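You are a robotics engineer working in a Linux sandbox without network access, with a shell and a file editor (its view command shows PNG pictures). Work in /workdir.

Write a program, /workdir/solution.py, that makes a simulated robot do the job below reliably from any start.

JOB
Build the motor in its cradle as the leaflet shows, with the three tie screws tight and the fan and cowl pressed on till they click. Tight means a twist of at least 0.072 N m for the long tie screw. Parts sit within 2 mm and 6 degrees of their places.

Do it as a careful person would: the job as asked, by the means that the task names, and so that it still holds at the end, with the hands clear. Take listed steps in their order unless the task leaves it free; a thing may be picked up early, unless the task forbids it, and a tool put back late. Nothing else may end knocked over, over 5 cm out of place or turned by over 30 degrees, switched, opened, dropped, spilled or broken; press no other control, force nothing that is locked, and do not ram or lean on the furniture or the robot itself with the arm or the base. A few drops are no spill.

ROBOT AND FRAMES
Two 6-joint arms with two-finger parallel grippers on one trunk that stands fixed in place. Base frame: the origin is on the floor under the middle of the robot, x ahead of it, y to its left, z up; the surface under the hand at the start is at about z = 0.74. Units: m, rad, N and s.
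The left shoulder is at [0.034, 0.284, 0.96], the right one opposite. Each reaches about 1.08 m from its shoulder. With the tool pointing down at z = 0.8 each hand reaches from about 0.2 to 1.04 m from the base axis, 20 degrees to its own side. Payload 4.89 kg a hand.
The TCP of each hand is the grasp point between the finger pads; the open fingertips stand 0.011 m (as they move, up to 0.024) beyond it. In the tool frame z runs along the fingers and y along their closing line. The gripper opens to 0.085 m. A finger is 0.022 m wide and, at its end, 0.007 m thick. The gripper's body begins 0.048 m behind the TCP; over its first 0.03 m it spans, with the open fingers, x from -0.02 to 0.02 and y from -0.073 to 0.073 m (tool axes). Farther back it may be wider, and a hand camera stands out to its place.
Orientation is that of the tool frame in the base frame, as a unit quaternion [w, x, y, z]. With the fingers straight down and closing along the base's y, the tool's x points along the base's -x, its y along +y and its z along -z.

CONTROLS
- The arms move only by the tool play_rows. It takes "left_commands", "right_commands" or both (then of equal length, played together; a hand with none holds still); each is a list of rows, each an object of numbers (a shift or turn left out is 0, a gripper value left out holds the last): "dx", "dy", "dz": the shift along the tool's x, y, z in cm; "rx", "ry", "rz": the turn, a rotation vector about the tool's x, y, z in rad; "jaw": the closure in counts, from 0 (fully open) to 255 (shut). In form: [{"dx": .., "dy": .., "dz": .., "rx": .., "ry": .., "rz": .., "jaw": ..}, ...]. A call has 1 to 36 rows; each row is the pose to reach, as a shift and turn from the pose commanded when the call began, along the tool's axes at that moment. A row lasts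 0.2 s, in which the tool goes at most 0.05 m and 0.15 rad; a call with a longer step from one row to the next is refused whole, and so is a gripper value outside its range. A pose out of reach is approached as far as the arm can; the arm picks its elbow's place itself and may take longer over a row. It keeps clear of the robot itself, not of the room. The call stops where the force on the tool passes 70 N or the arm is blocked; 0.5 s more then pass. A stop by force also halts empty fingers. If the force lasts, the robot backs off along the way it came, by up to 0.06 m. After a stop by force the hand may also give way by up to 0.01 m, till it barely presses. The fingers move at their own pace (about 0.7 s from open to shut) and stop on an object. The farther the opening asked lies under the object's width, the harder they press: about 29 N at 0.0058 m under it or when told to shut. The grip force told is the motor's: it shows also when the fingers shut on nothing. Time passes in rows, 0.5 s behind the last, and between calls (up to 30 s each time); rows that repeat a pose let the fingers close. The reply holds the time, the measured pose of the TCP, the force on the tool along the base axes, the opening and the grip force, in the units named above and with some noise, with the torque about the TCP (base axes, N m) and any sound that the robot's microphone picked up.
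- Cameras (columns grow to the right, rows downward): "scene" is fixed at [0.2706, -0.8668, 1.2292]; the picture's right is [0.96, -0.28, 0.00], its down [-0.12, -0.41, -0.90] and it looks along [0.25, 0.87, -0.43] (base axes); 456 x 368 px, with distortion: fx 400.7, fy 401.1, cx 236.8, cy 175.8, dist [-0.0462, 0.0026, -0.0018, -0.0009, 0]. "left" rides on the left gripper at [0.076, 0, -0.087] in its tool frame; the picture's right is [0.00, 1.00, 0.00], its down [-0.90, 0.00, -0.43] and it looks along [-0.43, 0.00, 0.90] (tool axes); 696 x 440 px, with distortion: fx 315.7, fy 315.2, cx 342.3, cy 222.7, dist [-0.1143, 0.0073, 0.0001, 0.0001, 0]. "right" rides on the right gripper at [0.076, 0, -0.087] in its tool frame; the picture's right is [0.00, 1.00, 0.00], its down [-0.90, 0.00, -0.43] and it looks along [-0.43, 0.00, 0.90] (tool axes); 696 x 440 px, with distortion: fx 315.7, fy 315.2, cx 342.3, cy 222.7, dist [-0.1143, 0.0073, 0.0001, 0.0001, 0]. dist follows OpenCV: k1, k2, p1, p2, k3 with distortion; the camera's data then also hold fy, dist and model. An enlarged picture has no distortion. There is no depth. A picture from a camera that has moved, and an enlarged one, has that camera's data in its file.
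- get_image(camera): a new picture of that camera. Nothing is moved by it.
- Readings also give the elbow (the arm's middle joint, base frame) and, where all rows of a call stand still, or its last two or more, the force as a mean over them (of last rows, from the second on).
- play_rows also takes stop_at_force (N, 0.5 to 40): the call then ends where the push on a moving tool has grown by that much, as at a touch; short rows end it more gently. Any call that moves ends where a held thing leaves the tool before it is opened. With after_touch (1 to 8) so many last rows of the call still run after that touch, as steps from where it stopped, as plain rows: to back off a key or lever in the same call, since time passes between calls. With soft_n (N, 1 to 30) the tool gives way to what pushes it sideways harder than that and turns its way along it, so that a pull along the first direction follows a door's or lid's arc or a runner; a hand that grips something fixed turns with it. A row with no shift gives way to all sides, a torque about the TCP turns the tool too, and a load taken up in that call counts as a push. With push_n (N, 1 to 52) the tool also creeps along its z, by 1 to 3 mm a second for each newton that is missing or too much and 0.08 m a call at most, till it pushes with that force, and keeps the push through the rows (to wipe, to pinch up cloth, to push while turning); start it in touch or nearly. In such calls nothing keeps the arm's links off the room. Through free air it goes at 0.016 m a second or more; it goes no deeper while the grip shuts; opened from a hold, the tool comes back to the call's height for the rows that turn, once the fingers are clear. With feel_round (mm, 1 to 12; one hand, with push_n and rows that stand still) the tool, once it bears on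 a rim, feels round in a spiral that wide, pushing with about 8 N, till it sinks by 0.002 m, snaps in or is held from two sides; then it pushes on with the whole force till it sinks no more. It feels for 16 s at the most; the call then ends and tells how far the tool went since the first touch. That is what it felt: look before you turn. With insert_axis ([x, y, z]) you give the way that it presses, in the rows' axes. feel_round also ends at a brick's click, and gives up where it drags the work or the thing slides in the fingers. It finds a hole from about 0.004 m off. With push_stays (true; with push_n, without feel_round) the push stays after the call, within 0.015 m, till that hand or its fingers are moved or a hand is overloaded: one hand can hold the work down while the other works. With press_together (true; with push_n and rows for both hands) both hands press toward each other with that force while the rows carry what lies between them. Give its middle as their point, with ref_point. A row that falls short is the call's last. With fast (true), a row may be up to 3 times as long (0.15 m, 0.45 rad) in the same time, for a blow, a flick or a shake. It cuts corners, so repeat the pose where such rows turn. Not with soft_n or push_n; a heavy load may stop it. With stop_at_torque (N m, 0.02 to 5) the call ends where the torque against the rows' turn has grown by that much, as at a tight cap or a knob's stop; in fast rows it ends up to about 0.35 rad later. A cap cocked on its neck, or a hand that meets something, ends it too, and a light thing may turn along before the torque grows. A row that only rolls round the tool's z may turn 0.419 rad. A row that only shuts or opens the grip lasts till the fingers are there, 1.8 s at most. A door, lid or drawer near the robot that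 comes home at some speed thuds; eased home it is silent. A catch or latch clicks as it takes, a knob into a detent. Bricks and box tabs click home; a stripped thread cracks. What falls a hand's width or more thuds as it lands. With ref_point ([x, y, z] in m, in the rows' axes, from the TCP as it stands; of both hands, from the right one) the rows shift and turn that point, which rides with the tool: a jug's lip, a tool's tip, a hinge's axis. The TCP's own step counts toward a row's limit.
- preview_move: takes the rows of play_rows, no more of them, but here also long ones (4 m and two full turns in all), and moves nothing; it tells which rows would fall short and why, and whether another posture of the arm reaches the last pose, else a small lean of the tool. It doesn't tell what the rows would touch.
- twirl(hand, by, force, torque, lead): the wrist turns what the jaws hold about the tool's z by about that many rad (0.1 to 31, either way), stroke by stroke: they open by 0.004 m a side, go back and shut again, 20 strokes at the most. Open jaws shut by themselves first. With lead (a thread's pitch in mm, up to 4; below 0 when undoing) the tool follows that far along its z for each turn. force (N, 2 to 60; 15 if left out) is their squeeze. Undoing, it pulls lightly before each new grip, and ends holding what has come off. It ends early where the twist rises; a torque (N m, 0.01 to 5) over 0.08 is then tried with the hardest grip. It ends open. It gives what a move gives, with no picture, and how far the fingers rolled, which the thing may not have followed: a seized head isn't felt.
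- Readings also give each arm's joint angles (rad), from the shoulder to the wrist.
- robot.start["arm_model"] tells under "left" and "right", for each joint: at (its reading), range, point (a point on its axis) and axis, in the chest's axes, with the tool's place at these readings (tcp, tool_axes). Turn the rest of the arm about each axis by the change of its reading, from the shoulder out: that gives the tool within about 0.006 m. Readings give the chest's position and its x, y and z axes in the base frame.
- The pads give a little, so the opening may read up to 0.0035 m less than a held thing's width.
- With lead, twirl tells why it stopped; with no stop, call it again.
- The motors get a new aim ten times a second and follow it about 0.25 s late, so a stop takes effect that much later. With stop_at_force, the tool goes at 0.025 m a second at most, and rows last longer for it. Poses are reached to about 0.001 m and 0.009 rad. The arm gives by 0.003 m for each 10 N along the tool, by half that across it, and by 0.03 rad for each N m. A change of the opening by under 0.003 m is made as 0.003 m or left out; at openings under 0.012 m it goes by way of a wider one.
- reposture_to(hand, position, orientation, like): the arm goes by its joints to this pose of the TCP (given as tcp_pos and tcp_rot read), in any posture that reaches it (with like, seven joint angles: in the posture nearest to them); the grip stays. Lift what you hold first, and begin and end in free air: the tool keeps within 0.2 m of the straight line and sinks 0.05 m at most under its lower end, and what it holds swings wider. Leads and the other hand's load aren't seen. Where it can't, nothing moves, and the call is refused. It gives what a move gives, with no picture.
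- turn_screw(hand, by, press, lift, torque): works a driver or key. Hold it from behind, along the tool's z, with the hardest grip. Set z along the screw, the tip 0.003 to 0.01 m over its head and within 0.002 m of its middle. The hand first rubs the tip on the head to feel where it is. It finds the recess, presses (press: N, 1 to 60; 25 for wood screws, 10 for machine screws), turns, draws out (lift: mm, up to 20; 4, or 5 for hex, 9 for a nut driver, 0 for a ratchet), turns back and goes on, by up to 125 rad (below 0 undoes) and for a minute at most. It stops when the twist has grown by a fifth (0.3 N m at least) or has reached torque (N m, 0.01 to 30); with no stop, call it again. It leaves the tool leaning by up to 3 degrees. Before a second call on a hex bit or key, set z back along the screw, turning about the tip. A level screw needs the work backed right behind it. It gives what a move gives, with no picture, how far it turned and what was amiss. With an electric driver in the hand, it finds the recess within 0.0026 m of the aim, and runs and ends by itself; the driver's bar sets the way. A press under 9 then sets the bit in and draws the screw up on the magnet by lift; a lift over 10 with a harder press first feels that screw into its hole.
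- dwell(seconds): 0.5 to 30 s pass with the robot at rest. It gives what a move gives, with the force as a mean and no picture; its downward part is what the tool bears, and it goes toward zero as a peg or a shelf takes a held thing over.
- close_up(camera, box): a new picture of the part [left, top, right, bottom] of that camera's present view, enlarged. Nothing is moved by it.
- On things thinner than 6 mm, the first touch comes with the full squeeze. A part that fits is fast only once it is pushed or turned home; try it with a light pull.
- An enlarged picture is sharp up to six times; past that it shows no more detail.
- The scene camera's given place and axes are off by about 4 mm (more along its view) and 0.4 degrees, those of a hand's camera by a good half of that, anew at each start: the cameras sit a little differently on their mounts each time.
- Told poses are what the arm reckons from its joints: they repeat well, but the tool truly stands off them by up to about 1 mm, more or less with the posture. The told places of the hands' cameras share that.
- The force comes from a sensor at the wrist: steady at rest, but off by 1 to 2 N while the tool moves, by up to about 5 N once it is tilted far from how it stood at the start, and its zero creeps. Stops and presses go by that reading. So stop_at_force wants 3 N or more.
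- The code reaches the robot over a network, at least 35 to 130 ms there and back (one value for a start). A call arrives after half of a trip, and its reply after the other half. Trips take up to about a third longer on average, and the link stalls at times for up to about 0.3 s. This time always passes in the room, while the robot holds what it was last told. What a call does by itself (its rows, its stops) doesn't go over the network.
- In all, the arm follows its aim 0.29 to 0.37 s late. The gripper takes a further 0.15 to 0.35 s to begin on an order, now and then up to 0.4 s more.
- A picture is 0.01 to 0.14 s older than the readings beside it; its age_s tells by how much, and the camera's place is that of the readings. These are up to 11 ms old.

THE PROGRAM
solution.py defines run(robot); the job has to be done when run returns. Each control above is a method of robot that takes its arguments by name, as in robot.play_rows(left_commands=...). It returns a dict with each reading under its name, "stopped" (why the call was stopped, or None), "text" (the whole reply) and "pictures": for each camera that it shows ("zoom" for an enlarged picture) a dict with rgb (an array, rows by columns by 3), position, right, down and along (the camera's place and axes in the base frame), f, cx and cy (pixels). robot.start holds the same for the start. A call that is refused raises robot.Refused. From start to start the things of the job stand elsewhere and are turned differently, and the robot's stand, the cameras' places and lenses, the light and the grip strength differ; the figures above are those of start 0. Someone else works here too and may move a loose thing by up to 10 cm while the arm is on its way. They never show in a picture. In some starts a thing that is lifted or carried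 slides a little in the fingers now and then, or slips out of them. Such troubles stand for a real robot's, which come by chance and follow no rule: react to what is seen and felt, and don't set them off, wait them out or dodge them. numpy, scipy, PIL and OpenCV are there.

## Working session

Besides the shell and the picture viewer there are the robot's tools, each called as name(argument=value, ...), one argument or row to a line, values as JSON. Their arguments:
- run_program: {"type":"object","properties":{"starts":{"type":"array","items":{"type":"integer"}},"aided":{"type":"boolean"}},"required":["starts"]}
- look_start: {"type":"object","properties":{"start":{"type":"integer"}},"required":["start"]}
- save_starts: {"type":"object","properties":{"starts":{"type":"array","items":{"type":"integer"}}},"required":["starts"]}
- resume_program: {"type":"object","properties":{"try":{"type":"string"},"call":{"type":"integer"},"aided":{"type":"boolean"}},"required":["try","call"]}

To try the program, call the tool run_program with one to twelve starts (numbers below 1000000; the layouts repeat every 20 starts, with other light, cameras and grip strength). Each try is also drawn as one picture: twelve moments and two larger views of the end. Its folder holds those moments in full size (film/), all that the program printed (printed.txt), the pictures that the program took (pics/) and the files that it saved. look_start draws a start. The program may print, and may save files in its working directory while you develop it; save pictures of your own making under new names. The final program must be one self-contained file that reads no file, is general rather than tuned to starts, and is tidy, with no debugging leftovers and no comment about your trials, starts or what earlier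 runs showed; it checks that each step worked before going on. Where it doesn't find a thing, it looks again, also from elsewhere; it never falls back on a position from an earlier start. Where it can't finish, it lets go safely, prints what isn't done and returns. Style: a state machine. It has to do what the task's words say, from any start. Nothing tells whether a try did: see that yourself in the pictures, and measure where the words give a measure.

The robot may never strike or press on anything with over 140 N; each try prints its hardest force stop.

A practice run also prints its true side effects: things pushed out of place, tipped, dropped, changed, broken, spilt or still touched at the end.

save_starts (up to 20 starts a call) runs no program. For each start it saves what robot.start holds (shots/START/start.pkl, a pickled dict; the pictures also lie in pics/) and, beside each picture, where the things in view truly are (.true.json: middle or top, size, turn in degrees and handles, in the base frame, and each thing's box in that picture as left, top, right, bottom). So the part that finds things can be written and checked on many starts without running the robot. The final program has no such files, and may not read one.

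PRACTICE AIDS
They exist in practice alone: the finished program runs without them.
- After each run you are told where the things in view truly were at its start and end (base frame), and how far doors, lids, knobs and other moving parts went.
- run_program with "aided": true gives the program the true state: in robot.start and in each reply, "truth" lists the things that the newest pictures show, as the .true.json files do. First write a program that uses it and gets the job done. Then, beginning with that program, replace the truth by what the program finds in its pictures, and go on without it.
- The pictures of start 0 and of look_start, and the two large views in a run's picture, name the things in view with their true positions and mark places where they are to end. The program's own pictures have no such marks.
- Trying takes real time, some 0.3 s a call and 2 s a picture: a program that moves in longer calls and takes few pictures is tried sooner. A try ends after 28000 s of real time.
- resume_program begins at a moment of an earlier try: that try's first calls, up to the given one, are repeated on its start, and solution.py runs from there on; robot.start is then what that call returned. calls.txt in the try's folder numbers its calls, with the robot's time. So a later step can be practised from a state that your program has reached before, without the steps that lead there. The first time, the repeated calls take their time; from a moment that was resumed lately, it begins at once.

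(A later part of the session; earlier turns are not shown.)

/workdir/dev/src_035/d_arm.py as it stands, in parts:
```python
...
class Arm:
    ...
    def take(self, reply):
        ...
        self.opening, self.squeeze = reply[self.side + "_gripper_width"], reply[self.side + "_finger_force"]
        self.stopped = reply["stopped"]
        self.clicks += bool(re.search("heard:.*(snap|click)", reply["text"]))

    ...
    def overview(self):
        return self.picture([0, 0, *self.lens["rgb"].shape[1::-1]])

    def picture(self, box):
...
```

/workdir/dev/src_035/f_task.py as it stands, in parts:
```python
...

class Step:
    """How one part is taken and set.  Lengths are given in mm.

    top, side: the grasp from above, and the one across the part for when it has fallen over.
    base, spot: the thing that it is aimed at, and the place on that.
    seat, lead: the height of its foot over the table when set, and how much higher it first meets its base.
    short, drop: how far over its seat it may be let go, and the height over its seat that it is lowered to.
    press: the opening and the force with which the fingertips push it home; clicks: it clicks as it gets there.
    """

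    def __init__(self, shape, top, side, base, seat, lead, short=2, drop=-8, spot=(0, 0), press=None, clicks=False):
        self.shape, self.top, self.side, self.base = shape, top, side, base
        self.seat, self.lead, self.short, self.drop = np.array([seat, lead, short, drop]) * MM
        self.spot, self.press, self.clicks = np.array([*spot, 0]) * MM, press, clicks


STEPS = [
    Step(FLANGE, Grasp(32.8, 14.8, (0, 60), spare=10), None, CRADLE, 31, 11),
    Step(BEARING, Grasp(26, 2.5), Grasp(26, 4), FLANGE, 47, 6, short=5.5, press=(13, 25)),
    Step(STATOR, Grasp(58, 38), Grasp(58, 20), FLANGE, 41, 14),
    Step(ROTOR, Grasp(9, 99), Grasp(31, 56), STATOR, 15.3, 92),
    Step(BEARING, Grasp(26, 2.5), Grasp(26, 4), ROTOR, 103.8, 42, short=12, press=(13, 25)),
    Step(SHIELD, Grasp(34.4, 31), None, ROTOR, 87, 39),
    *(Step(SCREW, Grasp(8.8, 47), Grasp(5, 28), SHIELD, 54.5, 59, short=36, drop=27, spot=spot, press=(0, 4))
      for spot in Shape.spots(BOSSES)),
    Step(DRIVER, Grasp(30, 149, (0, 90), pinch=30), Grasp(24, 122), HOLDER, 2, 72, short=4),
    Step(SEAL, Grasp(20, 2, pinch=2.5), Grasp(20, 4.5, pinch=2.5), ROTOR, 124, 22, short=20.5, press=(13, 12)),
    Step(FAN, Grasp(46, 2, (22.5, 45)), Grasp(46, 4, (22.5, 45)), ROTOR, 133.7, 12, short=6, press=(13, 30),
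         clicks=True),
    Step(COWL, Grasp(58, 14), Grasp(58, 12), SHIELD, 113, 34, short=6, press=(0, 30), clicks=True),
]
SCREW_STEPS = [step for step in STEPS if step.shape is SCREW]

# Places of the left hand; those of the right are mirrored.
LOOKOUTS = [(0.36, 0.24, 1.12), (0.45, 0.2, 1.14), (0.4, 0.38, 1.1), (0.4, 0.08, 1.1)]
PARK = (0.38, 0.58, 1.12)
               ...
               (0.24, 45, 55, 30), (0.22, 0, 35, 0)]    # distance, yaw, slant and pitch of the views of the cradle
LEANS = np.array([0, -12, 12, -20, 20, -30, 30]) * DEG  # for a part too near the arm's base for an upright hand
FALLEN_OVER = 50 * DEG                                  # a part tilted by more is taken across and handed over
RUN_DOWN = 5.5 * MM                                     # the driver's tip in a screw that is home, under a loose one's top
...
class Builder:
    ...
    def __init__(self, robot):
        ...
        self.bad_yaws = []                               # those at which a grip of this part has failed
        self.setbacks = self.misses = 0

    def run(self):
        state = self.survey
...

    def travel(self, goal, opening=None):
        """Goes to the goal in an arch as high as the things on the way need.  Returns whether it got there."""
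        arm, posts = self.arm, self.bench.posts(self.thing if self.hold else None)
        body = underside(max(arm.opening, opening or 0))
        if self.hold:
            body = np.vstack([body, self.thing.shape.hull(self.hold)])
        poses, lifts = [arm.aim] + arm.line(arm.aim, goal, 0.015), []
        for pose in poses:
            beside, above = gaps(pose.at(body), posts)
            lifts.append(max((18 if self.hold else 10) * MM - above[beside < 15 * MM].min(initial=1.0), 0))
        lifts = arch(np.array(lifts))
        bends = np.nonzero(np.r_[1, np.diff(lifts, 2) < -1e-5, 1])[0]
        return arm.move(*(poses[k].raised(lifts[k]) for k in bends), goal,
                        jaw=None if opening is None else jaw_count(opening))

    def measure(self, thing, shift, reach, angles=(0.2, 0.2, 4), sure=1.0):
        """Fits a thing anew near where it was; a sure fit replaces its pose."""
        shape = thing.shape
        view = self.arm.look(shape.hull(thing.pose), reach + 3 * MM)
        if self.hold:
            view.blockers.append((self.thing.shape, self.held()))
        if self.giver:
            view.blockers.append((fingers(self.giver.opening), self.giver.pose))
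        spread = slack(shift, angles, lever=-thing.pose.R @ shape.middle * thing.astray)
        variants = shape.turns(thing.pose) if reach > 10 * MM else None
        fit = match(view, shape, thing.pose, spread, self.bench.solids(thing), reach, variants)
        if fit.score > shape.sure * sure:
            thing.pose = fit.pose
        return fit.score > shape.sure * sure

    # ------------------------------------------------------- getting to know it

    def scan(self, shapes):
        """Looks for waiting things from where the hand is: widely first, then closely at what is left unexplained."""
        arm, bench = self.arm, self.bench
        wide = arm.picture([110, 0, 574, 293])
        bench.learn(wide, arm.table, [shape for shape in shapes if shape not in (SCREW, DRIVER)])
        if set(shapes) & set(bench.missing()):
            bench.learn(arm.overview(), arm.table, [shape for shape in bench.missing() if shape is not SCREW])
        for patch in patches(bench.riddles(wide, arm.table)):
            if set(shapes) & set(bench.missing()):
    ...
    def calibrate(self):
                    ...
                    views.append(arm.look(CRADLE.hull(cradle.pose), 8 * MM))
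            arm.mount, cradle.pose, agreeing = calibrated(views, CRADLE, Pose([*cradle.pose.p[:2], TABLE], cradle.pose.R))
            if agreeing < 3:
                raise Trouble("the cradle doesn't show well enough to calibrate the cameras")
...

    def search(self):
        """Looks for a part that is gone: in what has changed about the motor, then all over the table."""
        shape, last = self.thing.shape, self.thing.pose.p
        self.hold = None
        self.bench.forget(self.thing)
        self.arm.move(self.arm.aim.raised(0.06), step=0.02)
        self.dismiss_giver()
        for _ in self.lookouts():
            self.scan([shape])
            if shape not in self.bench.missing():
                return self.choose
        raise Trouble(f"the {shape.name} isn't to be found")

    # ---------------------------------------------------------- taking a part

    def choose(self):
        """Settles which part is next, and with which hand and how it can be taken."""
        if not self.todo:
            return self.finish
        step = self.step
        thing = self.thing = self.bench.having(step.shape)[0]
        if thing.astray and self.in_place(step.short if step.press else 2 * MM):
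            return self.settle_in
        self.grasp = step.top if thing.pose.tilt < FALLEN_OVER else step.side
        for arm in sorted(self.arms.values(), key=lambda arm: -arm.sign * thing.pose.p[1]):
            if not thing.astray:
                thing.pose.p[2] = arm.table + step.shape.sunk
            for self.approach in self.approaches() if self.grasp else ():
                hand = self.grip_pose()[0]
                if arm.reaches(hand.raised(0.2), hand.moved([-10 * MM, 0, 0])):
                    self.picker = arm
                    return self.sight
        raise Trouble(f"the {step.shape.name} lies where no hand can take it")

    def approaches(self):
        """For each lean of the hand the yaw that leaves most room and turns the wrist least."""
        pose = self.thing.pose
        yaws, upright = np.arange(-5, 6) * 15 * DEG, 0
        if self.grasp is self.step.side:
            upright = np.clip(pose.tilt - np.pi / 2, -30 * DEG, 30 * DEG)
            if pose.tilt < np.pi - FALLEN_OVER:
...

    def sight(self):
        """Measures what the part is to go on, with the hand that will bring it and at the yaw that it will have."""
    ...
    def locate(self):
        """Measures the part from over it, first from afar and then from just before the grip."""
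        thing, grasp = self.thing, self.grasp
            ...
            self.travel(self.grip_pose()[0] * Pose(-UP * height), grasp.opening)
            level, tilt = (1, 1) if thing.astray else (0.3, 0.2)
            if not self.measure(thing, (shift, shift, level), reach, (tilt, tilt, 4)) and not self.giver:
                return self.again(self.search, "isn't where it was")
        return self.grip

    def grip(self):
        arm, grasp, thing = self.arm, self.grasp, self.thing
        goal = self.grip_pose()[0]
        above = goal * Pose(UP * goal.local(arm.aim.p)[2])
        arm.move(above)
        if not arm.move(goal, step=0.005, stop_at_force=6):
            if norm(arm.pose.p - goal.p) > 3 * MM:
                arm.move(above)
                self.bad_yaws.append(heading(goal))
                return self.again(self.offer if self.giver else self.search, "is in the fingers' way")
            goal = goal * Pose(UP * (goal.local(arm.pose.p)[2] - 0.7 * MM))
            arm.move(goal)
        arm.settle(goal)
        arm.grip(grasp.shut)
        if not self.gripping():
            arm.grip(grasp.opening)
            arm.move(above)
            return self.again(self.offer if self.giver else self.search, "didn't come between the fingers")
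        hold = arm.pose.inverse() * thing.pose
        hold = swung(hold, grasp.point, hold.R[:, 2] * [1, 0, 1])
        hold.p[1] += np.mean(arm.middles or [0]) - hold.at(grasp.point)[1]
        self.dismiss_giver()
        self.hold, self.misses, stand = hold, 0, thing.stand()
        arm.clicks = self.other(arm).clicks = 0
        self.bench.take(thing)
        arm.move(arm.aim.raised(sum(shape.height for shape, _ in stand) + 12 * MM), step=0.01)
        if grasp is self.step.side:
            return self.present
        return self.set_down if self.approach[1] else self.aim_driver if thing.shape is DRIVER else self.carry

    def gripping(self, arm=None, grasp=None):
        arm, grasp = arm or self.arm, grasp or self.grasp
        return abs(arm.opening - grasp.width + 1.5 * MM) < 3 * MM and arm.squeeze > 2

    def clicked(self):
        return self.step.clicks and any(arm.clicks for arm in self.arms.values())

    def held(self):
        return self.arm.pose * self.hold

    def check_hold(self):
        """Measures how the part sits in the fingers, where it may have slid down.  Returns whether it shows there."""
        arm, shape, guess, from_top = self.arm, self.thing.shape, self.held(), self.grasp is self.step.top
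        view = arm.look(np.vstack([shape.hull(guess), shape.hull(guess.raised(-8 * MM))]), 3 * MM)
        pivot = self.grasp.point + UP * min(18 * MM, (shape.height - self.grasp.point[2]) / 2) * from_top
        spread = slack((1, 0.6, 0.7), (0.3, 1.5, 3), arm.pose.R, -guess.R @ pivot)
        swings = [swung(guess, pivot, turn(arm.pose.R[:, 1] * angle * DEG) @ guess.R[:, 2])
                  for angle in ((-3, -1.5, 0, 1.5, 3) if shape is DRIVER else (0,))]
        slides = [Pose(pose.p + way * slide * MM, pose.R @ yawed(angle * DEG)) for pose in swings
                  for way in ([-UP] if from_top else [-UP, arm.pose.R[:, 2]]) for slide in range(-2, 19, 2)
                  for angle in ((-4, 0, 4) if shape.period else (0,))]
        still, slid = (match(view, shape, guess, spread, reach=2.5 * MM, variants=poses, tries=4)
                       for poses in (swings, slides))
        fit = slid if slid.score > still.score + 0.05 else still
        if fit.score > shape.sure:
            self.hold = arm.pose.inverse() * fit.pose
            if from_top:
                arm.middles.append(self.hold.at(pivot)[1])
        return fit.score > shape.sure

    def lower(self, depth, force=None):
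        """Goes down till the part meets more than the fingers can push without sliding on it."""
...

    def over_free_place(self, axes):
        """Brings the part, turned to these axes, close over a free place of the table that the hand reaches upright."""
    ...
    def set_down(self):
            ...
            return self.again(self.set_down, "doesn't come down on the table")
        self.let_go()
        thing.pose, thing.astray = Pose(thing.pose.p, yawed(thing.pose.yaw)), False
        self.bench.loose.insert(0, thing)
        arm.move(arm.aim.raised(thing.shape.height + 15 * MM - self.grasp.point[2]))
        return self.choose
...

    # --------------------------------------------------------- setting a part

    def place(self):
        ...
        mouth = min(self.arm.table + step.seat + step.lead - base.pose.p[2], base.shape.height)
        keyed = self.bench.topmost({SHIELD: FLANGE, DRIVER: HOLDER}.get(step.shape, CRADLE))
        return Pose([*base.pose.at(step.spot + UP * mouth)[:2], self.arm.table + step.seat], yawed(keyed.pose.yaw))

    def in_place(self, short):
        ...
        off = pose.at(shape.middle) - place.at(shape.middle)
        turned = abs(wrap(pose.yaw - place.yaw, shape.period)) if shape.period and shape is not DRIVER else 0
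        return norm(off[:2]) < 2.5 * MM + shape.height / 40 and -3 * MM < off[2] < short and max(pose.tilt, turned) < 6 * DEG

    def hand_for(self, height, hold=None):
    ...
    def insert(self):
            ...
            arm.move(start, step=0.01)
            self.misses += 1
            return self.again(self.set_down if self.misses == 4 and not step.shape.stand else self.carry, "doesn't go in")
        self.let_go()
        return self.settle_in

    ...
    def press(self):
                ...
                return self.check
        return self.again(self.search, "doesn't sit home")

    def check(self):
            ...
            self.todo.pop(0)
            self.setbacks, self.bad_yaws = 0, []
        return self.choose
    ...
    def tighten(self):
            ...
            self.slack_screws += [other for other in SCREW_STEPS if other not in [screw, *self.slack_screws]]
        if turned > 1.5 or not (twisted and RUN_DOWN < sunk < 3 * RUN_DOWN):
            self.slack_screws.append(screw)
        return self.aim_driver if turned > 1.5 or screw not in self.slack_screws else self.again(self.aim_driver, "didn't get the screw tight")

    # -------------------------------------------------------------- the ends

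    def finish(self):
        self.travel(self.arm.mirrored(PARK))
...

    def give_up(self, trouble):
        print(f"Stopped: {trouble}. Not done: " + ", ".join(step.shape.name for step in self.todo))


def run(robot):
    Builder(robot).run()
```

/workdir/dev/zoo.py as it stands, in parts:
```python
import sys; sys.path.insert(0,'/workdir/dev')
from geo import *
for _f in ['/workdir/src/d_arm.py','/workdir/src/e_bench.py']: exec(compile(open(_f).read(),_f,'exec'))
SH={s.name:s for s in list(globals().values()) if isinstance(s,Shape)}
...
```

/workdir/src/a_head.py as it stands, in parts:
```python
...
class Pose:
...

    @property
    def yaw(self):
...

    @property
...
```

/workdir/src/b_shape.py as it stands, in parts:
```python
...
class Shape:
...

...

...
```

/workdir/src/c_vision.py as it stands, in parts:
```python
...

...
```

```bash
cd /workdir/dev; cp -r ../src src_036pre; cat > /tmp/e1.py <<'E'
import sys; sys.path.insert(0,'/workdir/dev')
from sub import *
# ---- shapes / vision
sub('b_shape.py','''    def rim(self, angles):''','''    @property
    def slender(self):
        return self.height > 3 * self.radius

    def rim(self, angles):''') if 0 else None
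sub('a_head.py','''        self.middle = UP * self.height / 2
''','''        self.middle, self.slender = UP * self.height / 2, height > 3 * radius
''') if 'self.middle = UP' in open('/workdir/src/a_head.py').read() else sub('b_shape.py','''        self.middle = UP * self.height / 2
''','''        self.middle, self.slender = UP * self.height / 2, height > 3 * radius
''')
between('c_vision.py','    def hidden(self, points, solids):','    def covered(','''    def shows(self, uv, solids):
        """Which pixels one of the solids covers."""
        return hidden(self.camera.p + self.rays(uv).reshape(-1, 3), self.camera.p, solids).reshape(uv.shape[:-1])

''')
sub('c_vision.py','''class View:
''','''def hidden(points, eye, solids):
    """Which points are behind one of the solids."""
    behind = np.zeros(len(points), bool)
    for shape, pose in solids:
        behind |= shape.hides(pose.local(points), pose.local(eye))
    return behind


class View:
''')
sub('c_vision.py',"keep &= ~view.hidden(world, [*blockers, *view.blockers])","keep &= ~hidden(world, eye, [*blockers, *view.blockers])")
sub('c_vision.py',"~view.hidden(points, blockers)","~hidden(points, view.camera.p, blockers)")
sub('c_vision.py','''    def project(self, points):''','''    def marked(self, solids, margin):
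        """A picture that is 1 on unknown things, -1 on the bare table and 0 on the known solids."""
        strange = np.clip(2 * self.strangeness(self.pixels()) - 2, -1, 1)
        return np.float32(strange * ~self.covered(solids + self.blockers, margin))

    def project(self, points):''')
sub('c_vision.py','''        found = [fit for fit in found if fit.pose.R[:, 2] @ guess.R[:, 2] < np.cos(12 * DEG) or norm(fit.pose.p - guess.p) > 20 * MM]
''','''        found = [fit for fit in found
                 if fit.pose.R[:, 2] @ guess.R[:, 2] < np.cos(12 * DEG) or norm(fit.pose.p - guess.p) > 20 * MM]
''')
sub('c_vision.py','''    """Fits of a thing that rests in any way on one of the levels, about where the view shows a patch."""''','''    """The likeliest poses of a thing that rests in any way on one of the levels, where the view shows a patch."""''')
sub('c_vision.py',"    return sorted(fits, key=lambda fit: -fit.score)\n","    return [fit.pose for fit in sorted(fits, key=lambda fit: -fit.score)[:4]]\n")
# ---- arm
sub('d_arm.py','''        self.stopped = reply["stopped"]
''','''        self.stopped = reply["stopped"] or ("out of reach" if "out of reach" in reply["text"] else None)
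''')
sub('d_arm.py','''        return self.picture([0, 0, *self.lens["rgb"].shape[1::-1]])
''','''        view = self.picture([0, 0, *self.lens["rgb"].shape[1::-1]])
        view.tint = view.table_colour()
        return view
''')
# ---- bench
between('e_bench.py','    def free_places(','    def learn(','')
sub('e_bench.py','''        self.loose, self.built = ([other for other in things if other is not thing] for things in (self.loose, self.built))
''','''        self.loose = [other for other in self.loose if other is not thing]
        self.built = [other for other in self.built if other is not thing]
''')
sub('e_bench.py','''            rows += [[*pose.at([x, y, 0])[:2], 0, 0, 0, outer, pose.p[2] + top] for x, y, _, outer, _, top in shape.tubes]
''','''            for x, y, _, outer, _, top in shape.tubes:
                rows.append([*pose.at([x, y, 0])[:2], 0, 0, 0, outer, pose.p[2] + top])
''')
E
python3 /tmp/e1.py; grep -n "slender" ../src/*.py; sed -n 1,12p ../src/b_shape.py
```

```text
../src/b_shape.py:18:        self.middle, self.slender = UP * self.height / 2, height > 3 * radius
../src/c_vision.py:372:    """The pose of a slender thing, at about one of the levels, whose silhouette is most like what some views mark.

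# -------------------------------------------------------------------- shapes

class Shape:
    """The edges and solids of a thing, given in mm about its axis, z up from its foot.

    Its first top rings show from above.  It looks the same after a turn by period degrees (0: by any turn).
    It waits on the table, or in a stand: a shape whose own foot is sunk below the thing's.
    With lobes, its rings swell by these shares twice and four times a turn.
    A fit of it can be trusted from the score sure on.  A reversible one is the same upside down.
    """
```

```bash
cd /workdir/dev; cat > /tmp/e1.py <<'E'
import sys; sys.path.insert(0,'/workdir/dev')
from sub import *
F='f_task.py'
between(F,'class Step:','SCREW_STEPS =','''class Step:
    """How one part is taken and set.  Lengths are given in mm.

    top: the grasp from above.
    sides: grasps across the part for when it has fallen over; all but the first only draw it out of a tight place.
    base, spot: the thing that it is aimed at, and the place on that.
    seat, lead: the height of its foot over the table when set, and how much higher it first meets its base.
    short, drop: how far over its seat it may be let go, and the height over its seat that it is lowered to.
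    press: the opening and the force with which the fingertips push it home; clicks: it clicks as it gets there.
    """

    def __init__(self, shape, top, sides, base, seat, lead, short=2, drop=-8, spot=(0, 0), press=None, clicks=False):
        self.shape, self.top, self.sides, self.base = shape, top, sides, base
        self.seat, self.lead, self.short, self.drop = np.array([seat, lead, short, drop]) * MM
        self.spot, self.press, self.clicks = np.array([*spot, 0]) * MM, press, clicks


ACROSS_SCREW = [Grasp(5, 28), *(Grasp(6, height, spare=10) for height in (12, 52, 3, 64))]
STEPS = [
    Step(FLANGE, Grasp(32.8, 14.8, (0, 60), spare=10), [], CRADLE, 31, 11),
    Step(BEARING, Grasp(26, 2.5), [Grasp(26, 4)], FLANGE, 47, 6, short=5.5, press=(13, 25)),
    Step(STATOR, Grasp(58, 38), [Grasp(58, 20)], FLANGE, 41, 14),
    Step(ROTOR, Grasp(9, 99), [Grasp(31, 56), Grasp(9, 18), Grasp(9, 108)], STATOR, 15.3, 92),
    Step(BEARING, Grasp(26, 2.5), [Grasp(26, 4)], ROTOR, 103.8, 42, short=12, press=(13, 25)),
    Step(SHIELD, Grasp(34.4, 31), [], ROTOR, 87, 39),
    *(Step(SCREW, Grasp(8.8, 47), ACROSS_SCREW, SHIELD, 54.5, 59, short=36, drop=27, spot=spot, press=(0, 4))
      for spot in Shape.spots(BOSSES)),
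    Step(DRIVER, Grasp(30, 149, (0, 90), pinch=30), [Grasp(26, 120), Grasp(31, 182), Grasp(6, 75), Grasp(6, 35)],
         HOLDER, 2, 72, short=4),
    Step(SEAL, Grasp(20, 2, pinch=4), [Grasp(20, 4.5, pinch=4)], ROTOR, 124, 22, short=20.5, press=(13, 12)),
    Step(FAN, Grasp(46, 2, (22.5, 45)), [Grasp(46, 4, (22.5, 45))], ROTOR, 133.7, 12, short=6, press=(13, 30),
         clicks=True),
    Step(COWL, Grasp(58, 14), [Grasp(58, 12)], SHIELD, 113, 34, short=6, press=(0, 30), clicks=True),
]
''')
sub(F,'''LEANS = np.array([0, -12, 12, -20, 20, -30, 30]) * DEG  # for a part too near the arm's base for an upright hand
''','''LEANS = np.array([0, -12, 12, -20, 20, -30, 30]) * DEG  # for a part that an upright hand can't get at
STEEPEST = 2.0                                          # the slope at which a carried part rises and sinks
SURE, LIKELY = 0.36, 0.17                               # scores of the fit of a lost part
''')
sub(F,'''        self.setbacks = self.misses = 0

''','''        self.blanks = []                                 # places where a grip has shut on nothing
        self.setbacks = self.misses = 0                  # of this step; since the part was last gripped

''')
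between(F,'    def travel(','    def measure(','''    def travel(self, goal, opening=None):
        """Goes to the goal over the things on the way, and tells whether it got there.

        The empty hand goes in an arch.  A part is carried low, so that it takes no harm if it falls.
        """
        arm, posts = self.arm, self.bench.posts(self.thing if self.hold else None)
        body, margin = underside(max(arm.opening, opening or 0)), (22 if self.hold else 13) * MM
        if self.hold:
            body = np.vstack([body, self.thing.shape.hull(self.hold)])
        poses, lifts = [arm.aim] + arm.line(arm.aim, goal, 0.015), []
        for points in (pose.at(body) for pose in poses):
            beside, above = gaps(points, posts)
            lifts.append(margin - 3 * MM - above[beside < margin].min(initial=points[:, 2].min() - arm.table))
        lifts, places = np.array(lifts), np.array([pose.p for pose in poses])
        if self.hold:
            lifts[[0, -1]] = np.maximum(lifts[[0, -1]], 0)
            apart = np.linalg.norm(places[:, None, :2] - places[:, :2], axis=-1)
            lifts = np.max(places[:, 2] + lifts - STEEPEST * apart, axis=1) - places[:, 2]
        else:
            lifts = arch(np.maximum(lifts, 0))
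        bends = np.nonzero(np.r_[1, np.abs(np.diff(lifts, 2)) > 0.3 * MM, 1])[0]
        return arm.move(*(poses[k].raised(lifts[k]) for k in bends), goal,
                        jaw=None if opening is None else jaw_count(opening))

    def view_of(self, point, radius, yaws, slant):
        """Goes to where least is hidden round a point, of the places at these yaws, and takes an enlarged picture."""
        arm, posts = self.arm, self.bench.posts()
        ring = point + SCREW.rim(np.arange(8) * np.pi / 4) * radius
        poses = [arm.viewpoint(point, distance, yaw, slant) for distance in (0.28, 0.35, 0.45) for yaw in yaws]
        poses = [pose for pose in poses if clearance(pose.at(underside(0.085)), posts) > 25 * MM] or poses[-1:]
        poses.sort(key=lambda pose: hidden((ring + point) / 2, pose.at(arm.seat.p), self.bench.solids()).sum() // 2)
        self.travel(next((pose for pose in poses if arm.reaches(pose)), poses[0]), 0.085)
        return self.look(ring, 5 * MM)

    def side_view(self, point, radius, yaw=0.0):
        return self.view_of(point, radius, yaw + np.array([-70, 70, -105, 105]) * DEG * self.arm.sign, 30 * DEG)

    def look(self, points, margin):
        view = self.arm.look(points, margin)
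        if self.hold:
            view.blockers.append((self.thing.shape, self.held()))
        if self.giver:
            view.blockers.append((fingers(self.giver.opening), self.giver.pose))
        return view

''')
between(F,'        view = self.arm.look(shape.hull(thing.pose), reach + 3 * MM)','        spread = slack(shift, angles, lever','''        view = self.look(shape.hull(thing.pose), reach + 3 * MM)
''')
sub(F,'''            arm.mount, cradle.pose, agreeing = calibrated(views, CRADLE, Pose([*cradle.pose.p[:2], TABLE], cradle.pose.R))
''','''            cradle.pose.p[2] = TABLE
            arm.mount, cradle.pose, agreeing = calibrated(views, CRADLE, cradle.pose)
''')
between(F,'    def search(self):','    def sight(self):','''    def search(self):
        """Looks for a part that is gone, from one place after the other, till it is sure of it."""
        shape, bench = self.thing.shape, self.bench
        best = last = Fit(self.held() if self.hold else self.thing.pose)
        self.hold = None
        bench.forget(self.thing)
        self.arm.move(self.arm.aim.raised(0.06), step=0.02)
        self.dismiss_giver()
        for view, change in self.outlooks(last.pose.at(shape.middle)):
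            known = bench.having(shape)
            self.scan([shape])
            for thing in bench.having(shape):
                if thing not in known and self.doubt(thing.pose) > 1:
                    bench.forget(thing)
            if shape not in bench.missing():
                return self.choose
            for fit in self.examine(view, change):
                fit.score *= 0.7 ** self.doubt(fit.pose)
                best = max(best, fit, key=lambda fit: fit.score)
                if best.score > SURE:
                    return self.adopt(best.pose)
            if best.score > LIKELY and not self.doubt(best.pose):
                return self.adopt(best.pose)
        if best.score < LIKELY:
            raise Trouble(f"the {shape.name} isn't to be found")
        return self.adopt(best.pose)

    def doubt(self, pose):
        """How often a grip has found nothing there."""
        return sum(norm(pose.at(self.thing.shape.middle) - blank) < 8 * MM for blank in self.blanks)

    def outlooks(self, last):
        """Goes to the motor, to the last place of the part and all over the table.  Yields views and what is new."""
        arm, pose, before = self.before
        places = [(arm, pose), (self.arm, self.arm.viewpoint([*last[:2], arm.table], 0.38, 0, 10 * DEG))]
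        for self_arm, place in places[::1 if norm((last - self.place().p)[:2]) < 0.2 else -1]:
            self.use(self_arm)
            self.travel(place, 0.085)
            view = self.arm.overview()
            yield view, changes(before, view, arm.table) if place is pose else self.bench.riddles(view, arm.table)
        for _ in self.lookouts():
            view = self.arm.overview()
            yield view, self.bench.riddles(view, arm.table)

    def examine(self, view, change):
        """Yields fits of the lost part on the patches of a change, each made from two sides."""
        arm, bench, shape, solids = self.arm, self.bench, self.thing.shape, self.bench.solids()
        seats = [self.place().raised(height) for height in np.arange(0, self.step.lead + 2 * MM, 2 * MM)]
        leads = [(patch, arm.look(view.on_level(corners(patch), arm.table), 15 * MM)) for patch in patches(change, 3)]
        for patch, close in leads:
            pixel = np.argwhere(patch).mean(0)[::-1]
            spot, ground = bench.landing(view, pixel, arm.table), view.on_level(pixel, arm.table)
            levels = [arm.table] + [spot[2]] * int(spot[2] > arm.table + 8 * MM)
            inner = view.read(np.float32(patch), view.project(close.camera.p + close.rays(close.pixels()))) > 0.5
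            poses = [] if shape.slender else hunt(close, shape, inner, levels, solids)
            near = [seat for seat in seats if overlap(close, shape, seat, inner, solids) > 0.3]
            if near:
                variants = [pose for seat in near for pose in shape.turns(seat)]
                spread = slack((2, 2, 2), (2, 2, 3), lever=-shape.middle)
                poses.insert(0, match(close, shape, near[0], spread, solids, 5 * MM, variants).pose)
            if poses:
                second = self.side_view(poses[0].at(shape.middle), max(shape.height / 2, shape.radius) + 15 * MM)
                fits = [confirmed(close, second, shape, pose, solids) for pose in poses]
                yield max(fits, key=lambda fit: fit.score)
            if shape.slender:
                middle, radius = (spot + ground) / 2, 0.7 * shape.height + 15 * MM
                views = self.view_of(middle, radius, [0], 15 * DEG), self.side_view(middle, radius)
                marks = [(view, np.float32(np.where(patch, 1, np.minimum(view.marked(solids, 2), 0))))]
                marks += [(one, one.marked(solids, int(1.5 * MM * one.scale(middle)))) for one in views]
                yield lying(marks, shape, levels, lambda points: bench.floor(points, arm.table))

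    def adopt(self, pose):
        """Takes the lost part to be at a pose."""
        shape = self.thing.shape
        if shape.reversible and pose.tilt > np.pi / 2:
            pose = pose * Pose(2 * shape.middle, DOWN)
        waits = pose.tilt < 4 * DEG and pose.p[2] < self.arm.table + 3 * MM and not shape.stand
        self.bench.loose.insert(0, Thing(shape, Pose(pose.p, yawed(pose.yaw)) if waits else pose, astray=not waits))
        return self.choose

    # ---------------------------------------------------------- taking a part

    def choose(self):
        """Settles which part is next, and with which hand and how it can be taken."""
        if not self.todo:
            return self.finish
        step = self.step
        thing = self.thing = self.bench.having(step.shape)[0]
        if thing.astray and self.in_place(step.short if step.press and not self.misses else 2 * MM):
            return self.settle_in
        arms = sorted(self.arms.values(), key=lambda arm: -arm.sign * thing.pose.p[1])
        for self.grasp, self.picker in product([step.top] if thing.pose.tilt < FALLEN_OVER else step.sides, arms):
            if not thing.astray:
                thing.pose.p[2] = self.picker.table + step.shape.sunk
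            for self.approach in self.approaches():
                hand = self.grip_pose()[0]
                if self.picker.reaches(hand.raised(0.2), hand.moved([-10 * MM, 0, 0])):
                    return self.sight
        raise Trouble(f"the {step.shape.name} lies where no hand can take it")

    def approaches(self):
        """For each lean of the hand at which the fingers have room, the yaw with most room and least turn."""
        pose, leans = self.thing.pose, LEANS
        yaws = np.arange(-10, 11) * 15 * DEG
        if self.grasp is not self.step.top:
            leans = LEANS + np.clip(pose.tilt - np.pi / 2, -30 * DEG, 30 * DEG)
            if pose.tilt < np.pi - FALLEN_OVER:
                yaws = wrap(np.arctan2(-pose.R[1, 2], -pose.R[0, 2])) + np.array([0, -12, 12]) * DEG
        for lean in leans:
            rooms = [min(self.grip_pose((yaw, lean))[1], 12 * MM) - (abs(yaw - np.median(yaws)) / 0.8) ** 2 * MM
                     - 15 * MM * sum(abs(wrap(yaw - bad, np.pi)) < 25 * DEG for bad in self.bad_yaws) for yaw in yaws]
            if max(rooms) > -np.inf:
                yield yaws[np.argmax(rooms)], lean

    def grip_pose(self, approach=None):
        """The hand's pose on the part, as deep as there is room for; and how much room the fingers have there."""
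        grasp, pose, (yaw, lean) = self.grasp, self.thing.pose, approach or self.approach
        first, period = grasp.yaws
        if period:
            yaw += wrap(pose.yaw + first - yaw, period)
        axes, tip = tool(pose.p, yaw, lean).R, UP * fingertip_reach(grasp.width)
        if grasp is self.step.top:
            axes = swing(UP, pose.R[:, 2]) @ axes
            start, way, play = pose.at(grasp.point), -axes[:, 2], self.thing.shape.height - grasp.point[2] - 3 * MM
        else:
            tip[0] = np.clip(lean / (15 * DEG), -1, 1) * 10 * MM        # the lowest corner of the pads
            start, way, play = pose.at(grasp.point) - UP * 10 * MM, UP, 9.5 * MM
        posts, open_hand, shut_hand = self.bench.posts(self.thing), underside(grasp.opening), underside(grasp.width)
        posts = posts[gaps(start[None], posts)[0][0] < 0.25]
        for back in np.r_[np.arange(0, min(play, 10 * MM), 0.5 * MM), np.arange(10 * MM, play, 3 * MM)]:
            hand = Pose(start + way * back, axes) * Pose(-tip)
            if hand.at(shut_hand)[:, 2].min() > self.picker.table + 0.7 * MM:
                room = clearance(hand.at(open_hand), posts)
                if room > 0.7 * MM:
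                    return hand, room - back
        return hand, -np.inf

''')
sub(F,'''            level, tilt = (1, 1) if thing.astray else (0.3, 0.2)
            if not self.measure(thing, (shift, shift, level), reach, (tilt, tilt, 4)) and not self.giver:
                return self.again(self.search, "isn't where it was")
''','''            if thing.astray:
                continue
            if not self.measure(thing, (shift, shift, 0.3), reach, sure=0.9 ** self.setbacks):
                return self.again(self.search, "isn't where it was")
''')
sub(F,'''        """Measures the part from over it, first from afar and then from just before the grip."""''','''        """Comes down over the part.  One that waits is measured from afar and again just before the grip."""''')
between(F,'    def grip(self):','    def clicked(','''    def grip(self):
        """Goes round the part by feel, shuts the fingers and lifts it."""
        arm, grasp, thing, from_top = self.arm, self.grasp, self.thing, self.grasp is self.step.top
        goal = self.grip_pose()[0]
        above = goal * Pose(UP * goal.local(arm.aim.p)[2])
        arm.move(above)
        if not arm.move(goal.raised(0 if from_top else -2 * MM), step=0.005, stop_at_force=6):
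            if norm(arm.pose.p - goal.p) > 3 * MM:
                self.bad_yaws.append(heading(goal))
                return self.missed(above, "is in the fingers' way")
            goal = goal * Pose(UP * (goal.local(arm.pose.p)[2] - 0.6 * MM))
            arm.move(goal)
        arm.settle(goal)
        arm.grip(grasp.shut)
        if not self.gripping():
            arm.grip(grasp.opening)
            self.blanks.append(thing.pose.at(thing.shape.middle))
            return self.missed(above, "didn't come between the fingers")
        hold = arm.pose.inverse() * thing.pose
        hold = swung(hold, grasp.point, unit(hold.R[:, 2] * [1, 0, 1]))
        hold.p[1] += np.mean(arm.middles or [0]) - hold.at(grasp.point)[1]
        self.dismiss_giver()
        self.hold, self.misses, stand = hold, 0, thing.stand()
        arm.clicks = self.other(arm).clicks = 0
        self.bench.take(thing)
        arm.move(arm.aim.raised(sum(shape.height for shape, _ in stand) + 12 * MM), step=0.01)
        if not self.gripping():
            return self.lost()
        if not from_top:
            goal = tool(self.place().p + UP * (self.step.lead + thing.shape.height + 30 * MM))
            return self.present if grasp is self.step.sides[0] and self.other(arm).reaches(goal) else self.set_down
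        return self.set_down if self.approach[1] else self.aim_driver if thing.shape is DRIVER else self.carry

    def missed(self, above, why):
        """Draws back from a grip that has failed."""
        self.arm.move(above)
        return self.again((self.take_back if self.setbacks % 2 else self.offer) if self.giver else self.search, why)

    def gripping(self, arm=None, grasp=None):
        arm, width = arm or self.arm, (grasp or self.grasp).width
        return abs(arm.opening - width) < min(4.5 * MM, max(0.3 * width, arm.opening - 4 * MM)) and arm.squeeze > 2

''')
sub(F,'''        return abs(arm.opening - width) < min(4.5 * MM, max(0.3 * width, arm.opening - 4 * MM)) and arm.squeeze > 2
''','''        return abs(arm.opening - width) < 4.5 * MM and arm.opening > 0.7 * width and arm.squeeze > 2
''')
between(F,'    def check_hold(self):','    def lower(','''    def check_hold(self):
        """Measures how the part sits in the fingers, where it may have slid down.  Returns whether it shows there."""
        arm, shape, guess = self.arm, self.thing.shape, self.held()
        view = arm.look(np.vstack([shape.hull(guess), shape.hull(guess.raised(-8 * MM))]), 3 * MM)
        pivot = self.grasp.point + UP * min(18 * MM, (shape.height - self.grasp.point[2]) / 2)
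        spread = slack((1, 0.6, 0.7), (0.3, 1.5, 3), arm.pose.R, -guess.R @ pivot)
        swings = [swung(guess, pivot, turn(arm.pose.R[:, 1] * angle * DEG) @ guess.R[:, 2])
                  for angle in ((-3, -1.5, 0, 1.5, 3) if shape.slender else (0,))]
        slides = [Pose(pose.p - UP * slide * MM, pose.R @ yawed(angle * DEG)) for pose in swings
                  for slide in range(-2, 23, 2) for angle in ((-4, 0, 4) if shape.period else (0,))]
        still, slid = (match(view, shape, guess, spread, reach=2.5 * MM, variants=poses, tries=4)
                       for poses in (swings, slides))
        fit = slid if slid.score > still.score + 0.05 else still
        if fit.score > shape.sure:
            self.hold = arm.pose.inverse() * fit.pose
            arm.middles.append(self.hold.at(pivot)[1])
        return fit.score > shape.sure

''')
between(F,'    def over_free_place(','    # --------------------------------------------------------- setting a part','''    def resting_place(self):
        """The hand's pose that has the part in its stand, or on a free place of the table that both hands reach."""
        arm, shape, held, from_top = self.arm, self.thing.shape, self.held(), self.grasp is self.step.top
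        axes = yawed(held.yaw) if from_top else tool(held.p, 0, self.approach[1]).R @ self.hold.R
        if from_top and shape.stand:
            return Pose(self.bench.topmost(shape.stand).pose.p + UP * shape.sunk, axes) * self.hold.inverse()
        hull, posts = shape.hull(Pose(R=axes)), self.bench.posts()
        offset = np.r_[hull.mean(0)[:2], hull[:, 2].min()]
        grid = np.mgrid[0.34:0.52:0.02, -0.4:0.41:0.02, :1].reshape(3, -1).T + UP * arm.table
        for place in sorted(grid, key=lambda place: norm(place - held.p)):
            hand, points = Pose(place - offset, axes) * self.hold.inverse(), hull + place - offset
            later = tool(hand.p) if from_top else tool(place + UP * 20 * MM)
            body = np.vstack([points, hand.at(underside(self.grasp.opening)), later.at(underside(0.085))])
            if points[:, 0].min() > 0.29 and clearance(body, posts) > 18 * MM:
                if arm.reaches(later.raised(0.2), later.moved([-25 * MM, 0, 0]), hand):
                    return hand
        raise Trouble(f"there is no place to put the {shape.name} down")

    def put_down(self):
        """Brings the part down on a resting place.  Returns whether it got there."""
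        goal, stand = self.resting_place(), self.grasp is self.step.top and self.thing.shape.stand
        height = 20 * MM + (stand.height if stand else 0)
        if self.travel(goal.raised(height)):
            self.lower(height + 8 * MM, 5)
        return self.arm.pose.p[2] < goal.p[2] + 18 * MM

    def set_down(self):
        """Puts the part down, to take it anew."""
        arm, thing = self.arm, self.thing
        rests = self.put_down()
        if not self.gripping():
            return self.lost()
        if not rests:
            return self.again(self.set_down, "doesn't come down on its resting place")
        self.let_go()
        if self.grasp is not self.step.top:
            return self.again(self.search, "had to be laid down")
        thing.pose, thing.astray = Pose(thing.pose.p, yawed(thing.pose.yaw)), False
        self.bench.loose.insert(0, thing)
        arm.move(arm.aim.raised(thing.shape.height + 15 * MM - self.grasp.point[2]))
        return self.choose

    # ------------------------------------------- handing a fallen part over

    def present(self):
        """Turns the hand till the part that lay is upright, where the other hand can take it from above."""
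        arm, axis = self.arm, self.hold.R[:, 2]
        pitch = -abs(np.arctan2(-axis[0], -axis[2]))
        place = arm.mirrored(HANDOVER).p + UP * 0.27 * max(-np.cos(pitch), 0)
        yaw = HANDOVER_YAW * arm.sign
        arrived = self.travel(tool(place, yaw, self.approach[1])) and arm.move(tool(place, yaw, pitch))
        if not self.gripping():
            return self.lost()
        if not arrived:
            return self.again(self.set_down, "didn't get to the other hand")
        self.thing.pose, self.hold = self.held(), None
        self.giver, self.arm = arm, self.other(arm)
        return self.offer

    def offer(self):
        """Measures the part that is held out from two sides, and plans a grip with the fingers across the giver's."""
        giver, thing, shape = self.giver, self.thing, self.thing.shape
        giver.rest()
        if not self.gripping(giver, self.step.sides[0]):
            return self.lost()
        self.grasp, self.approach = self.step.top, ((HANDOVER_YAW - np.pi / 2) * giver.sign, 0)
        top, radius = thing.pose.at(UP * shape.height), shape.radius + 0.25 * min(shape.height, 0.1) + 10 * MM
        second, first = self.side_view(top, radius, self.approach[0]), self.view_of(top, radius, self.approach[:1], 0.3)
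        spread = slack((4, 1, 3), (3, 2, 0.3), giver.pose.R, -thing.pose.R @ self.step.sides[0].point)
        fit = match(first, shape, thing.pose, spread, (), 7 * MM, shape.turns(thing.pose))
        fit = confirmed(first, second, shape, fit.pose, [])
        if fit.score > LIKELY and norm(fit.pose.at(UP * shape.height) - top) < 15 * MM:
            thing.pose = swung(fit.pose, UP * shape.height, thing.pose.R[:, 2])
        self.travel(self.grip_pose()[0].raised(0.13))
        return self.locate

    def take_back(self):
        """The giver keeps a part that the other hand can't get hold of, to lay it down."""
        self.arm.move(self.arm.aim.raised(0.13))
        self.use(self.giver)
        self.hold, self.grasp, self.giver = self.arm.pose.inverse() * self.thing.pose, self.step.sides[0], None
        axis = self.hold.R[:, 2]
        self.approach = 0, np.clip(np.arctan2(axis[2], axis[0]), -30 * DEG, 30 * DEG)
        self.arm.move(tool(self.arm.aim.p, heading(self.arm.aim), self.approach[1]))
        return self.set_down

    def dismiss_giver(self):
        """The hand that held the part out lets go, draws back and parks."""
        if self.giver:
            giver, self.giver = self.giver, None
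            park = giver.mirrored(PARK)
            giver.grip(self.step.sides[0].opening)
            giver.move(giver.aim * Pose(-UP * 0.07), step=0.02)
            giver.move(giver.aim * Pose(-UP * 0.05), tool(park.p, heading(giver.aim)), park)

''')
sub(F,'''        keyed = self.bench.topmost({SHIELD: FLANGE, DRIVER: HOLDER}.get(step.shape, CRADLE))
''','''        keyed = self.thing if step.shape is DRIVER else self.bench.topmost(FLANGE if step.shape is SHIELD else CRADLE)
''')
sub(F,'''        turned = abs(wrap(pose.yaw - place.yaw, shape.period)) if shape.period and shape is not DRIVER else 0
        return norm(off[:2]) < 2.5 * MM + shape.height / 40 and -3 * MM < off[2] < short and max(pose.tilt, turned) < 6 * DEG
''','''        askew = max(pose.tilt, abs(wrap(pose.yaw - place.yaw, shape.period)) if shape.period else 0)
        return norm(off[:2]) < 2.5 * MM + shape.height / 40 and -3 * MM < off[2] < short and askew < 6 * DEG
''')
sub(F,'''            self.misses += 1
            return self.again(self.set_down if self.misses == 4 and not step.shape.stand else self.carry, "doesn't go in")
''','''            self.misses += 1
            anew = self.misses == 4 and not step.shape.stand
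            return self.again(self.set_down if anew else self.carry, "doesn't go in")
''')
sub(F,'''        self.let_go()
        return self.settle_in
''','''        self.let_go()
        self.misses = 0
        return self.settle_in
''')
sub(F,'''        return self.again(self.search, "doesn't sit home")
''','''        self.misses += 1
        return self.again(self.search, "doesn't sit home")
''')
sub(F,"self.setbacks, self.bad_yaws = 0, []","self.setbacks, self.bad_yaws, self.blanks = 0, [], []")
sub(F,'''        if turned > 1.5 or not (twisted and RUN_DOWN < sunk < 3 * RUN_DOWN):
            self.slack_screws.append(screw)
        return self.aim_driver if turned > 1.5 or screw not in self.slack_screws else self.again(self.aim_driver, "didn't get the screw tight")
''','''            self.slack_screws.append(screw)
        elif not (twisted and RUN_DOWN < sunk < 3 * RUN_DOWN):
            self.slack_screws.append(screw)
            return self.again(self.aim_driver, "didn't get the screw tight")
        return self.aim_driver
''')
between(F,'    def give_up(','def run(robot)','''    def give_up(self, trouble):
        """Tells what isn't done, puts down what is held and parks."""
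        print(f"Stopped: {trouble}. Not done: " + ", ".join(step.shape.name for step in self.todo))
        try:
            if self.giver:
                self.take_back()
            if self.hold:
                self.put_down()
                self.let_go()
            self.arm.move(self.arm.aim.raised(0.08), step=0.02)
            self.travel(self.arm.mirrored(PARK), 0.085)
        except (Trouble, self.robot.Refused) as further:
            print(f"The hand stays where it is: {further}.")


''')
sub(F,'''        for self_arm, place in places[::1 if norm((last - self.place().p)[:2]) < 0.2 else -1]:
            self.use(self_arm)
''','''        for viewer, place in places[::1 if norm((last - self.place().p)[:2]) < 0.2 else -1]:
            self.use(viewer)
''')
sub(F,"        spread = slack(shift, angles, lever=-thing.pose.R @ shape.middle * thing.astray)\n","        spread = slack(shift, angles)\n")
E
python3 /tmp/e1.py; cd ..; dev/build.sh; python3 -c "import solution"; grep -n "step.side\b\|step.side)" src/f_task.py; awk 'length>120{print FILENAME": "FNR}' src/*.py
```

```text
src/f_task.py: 64
src/f_task.py: 664
```

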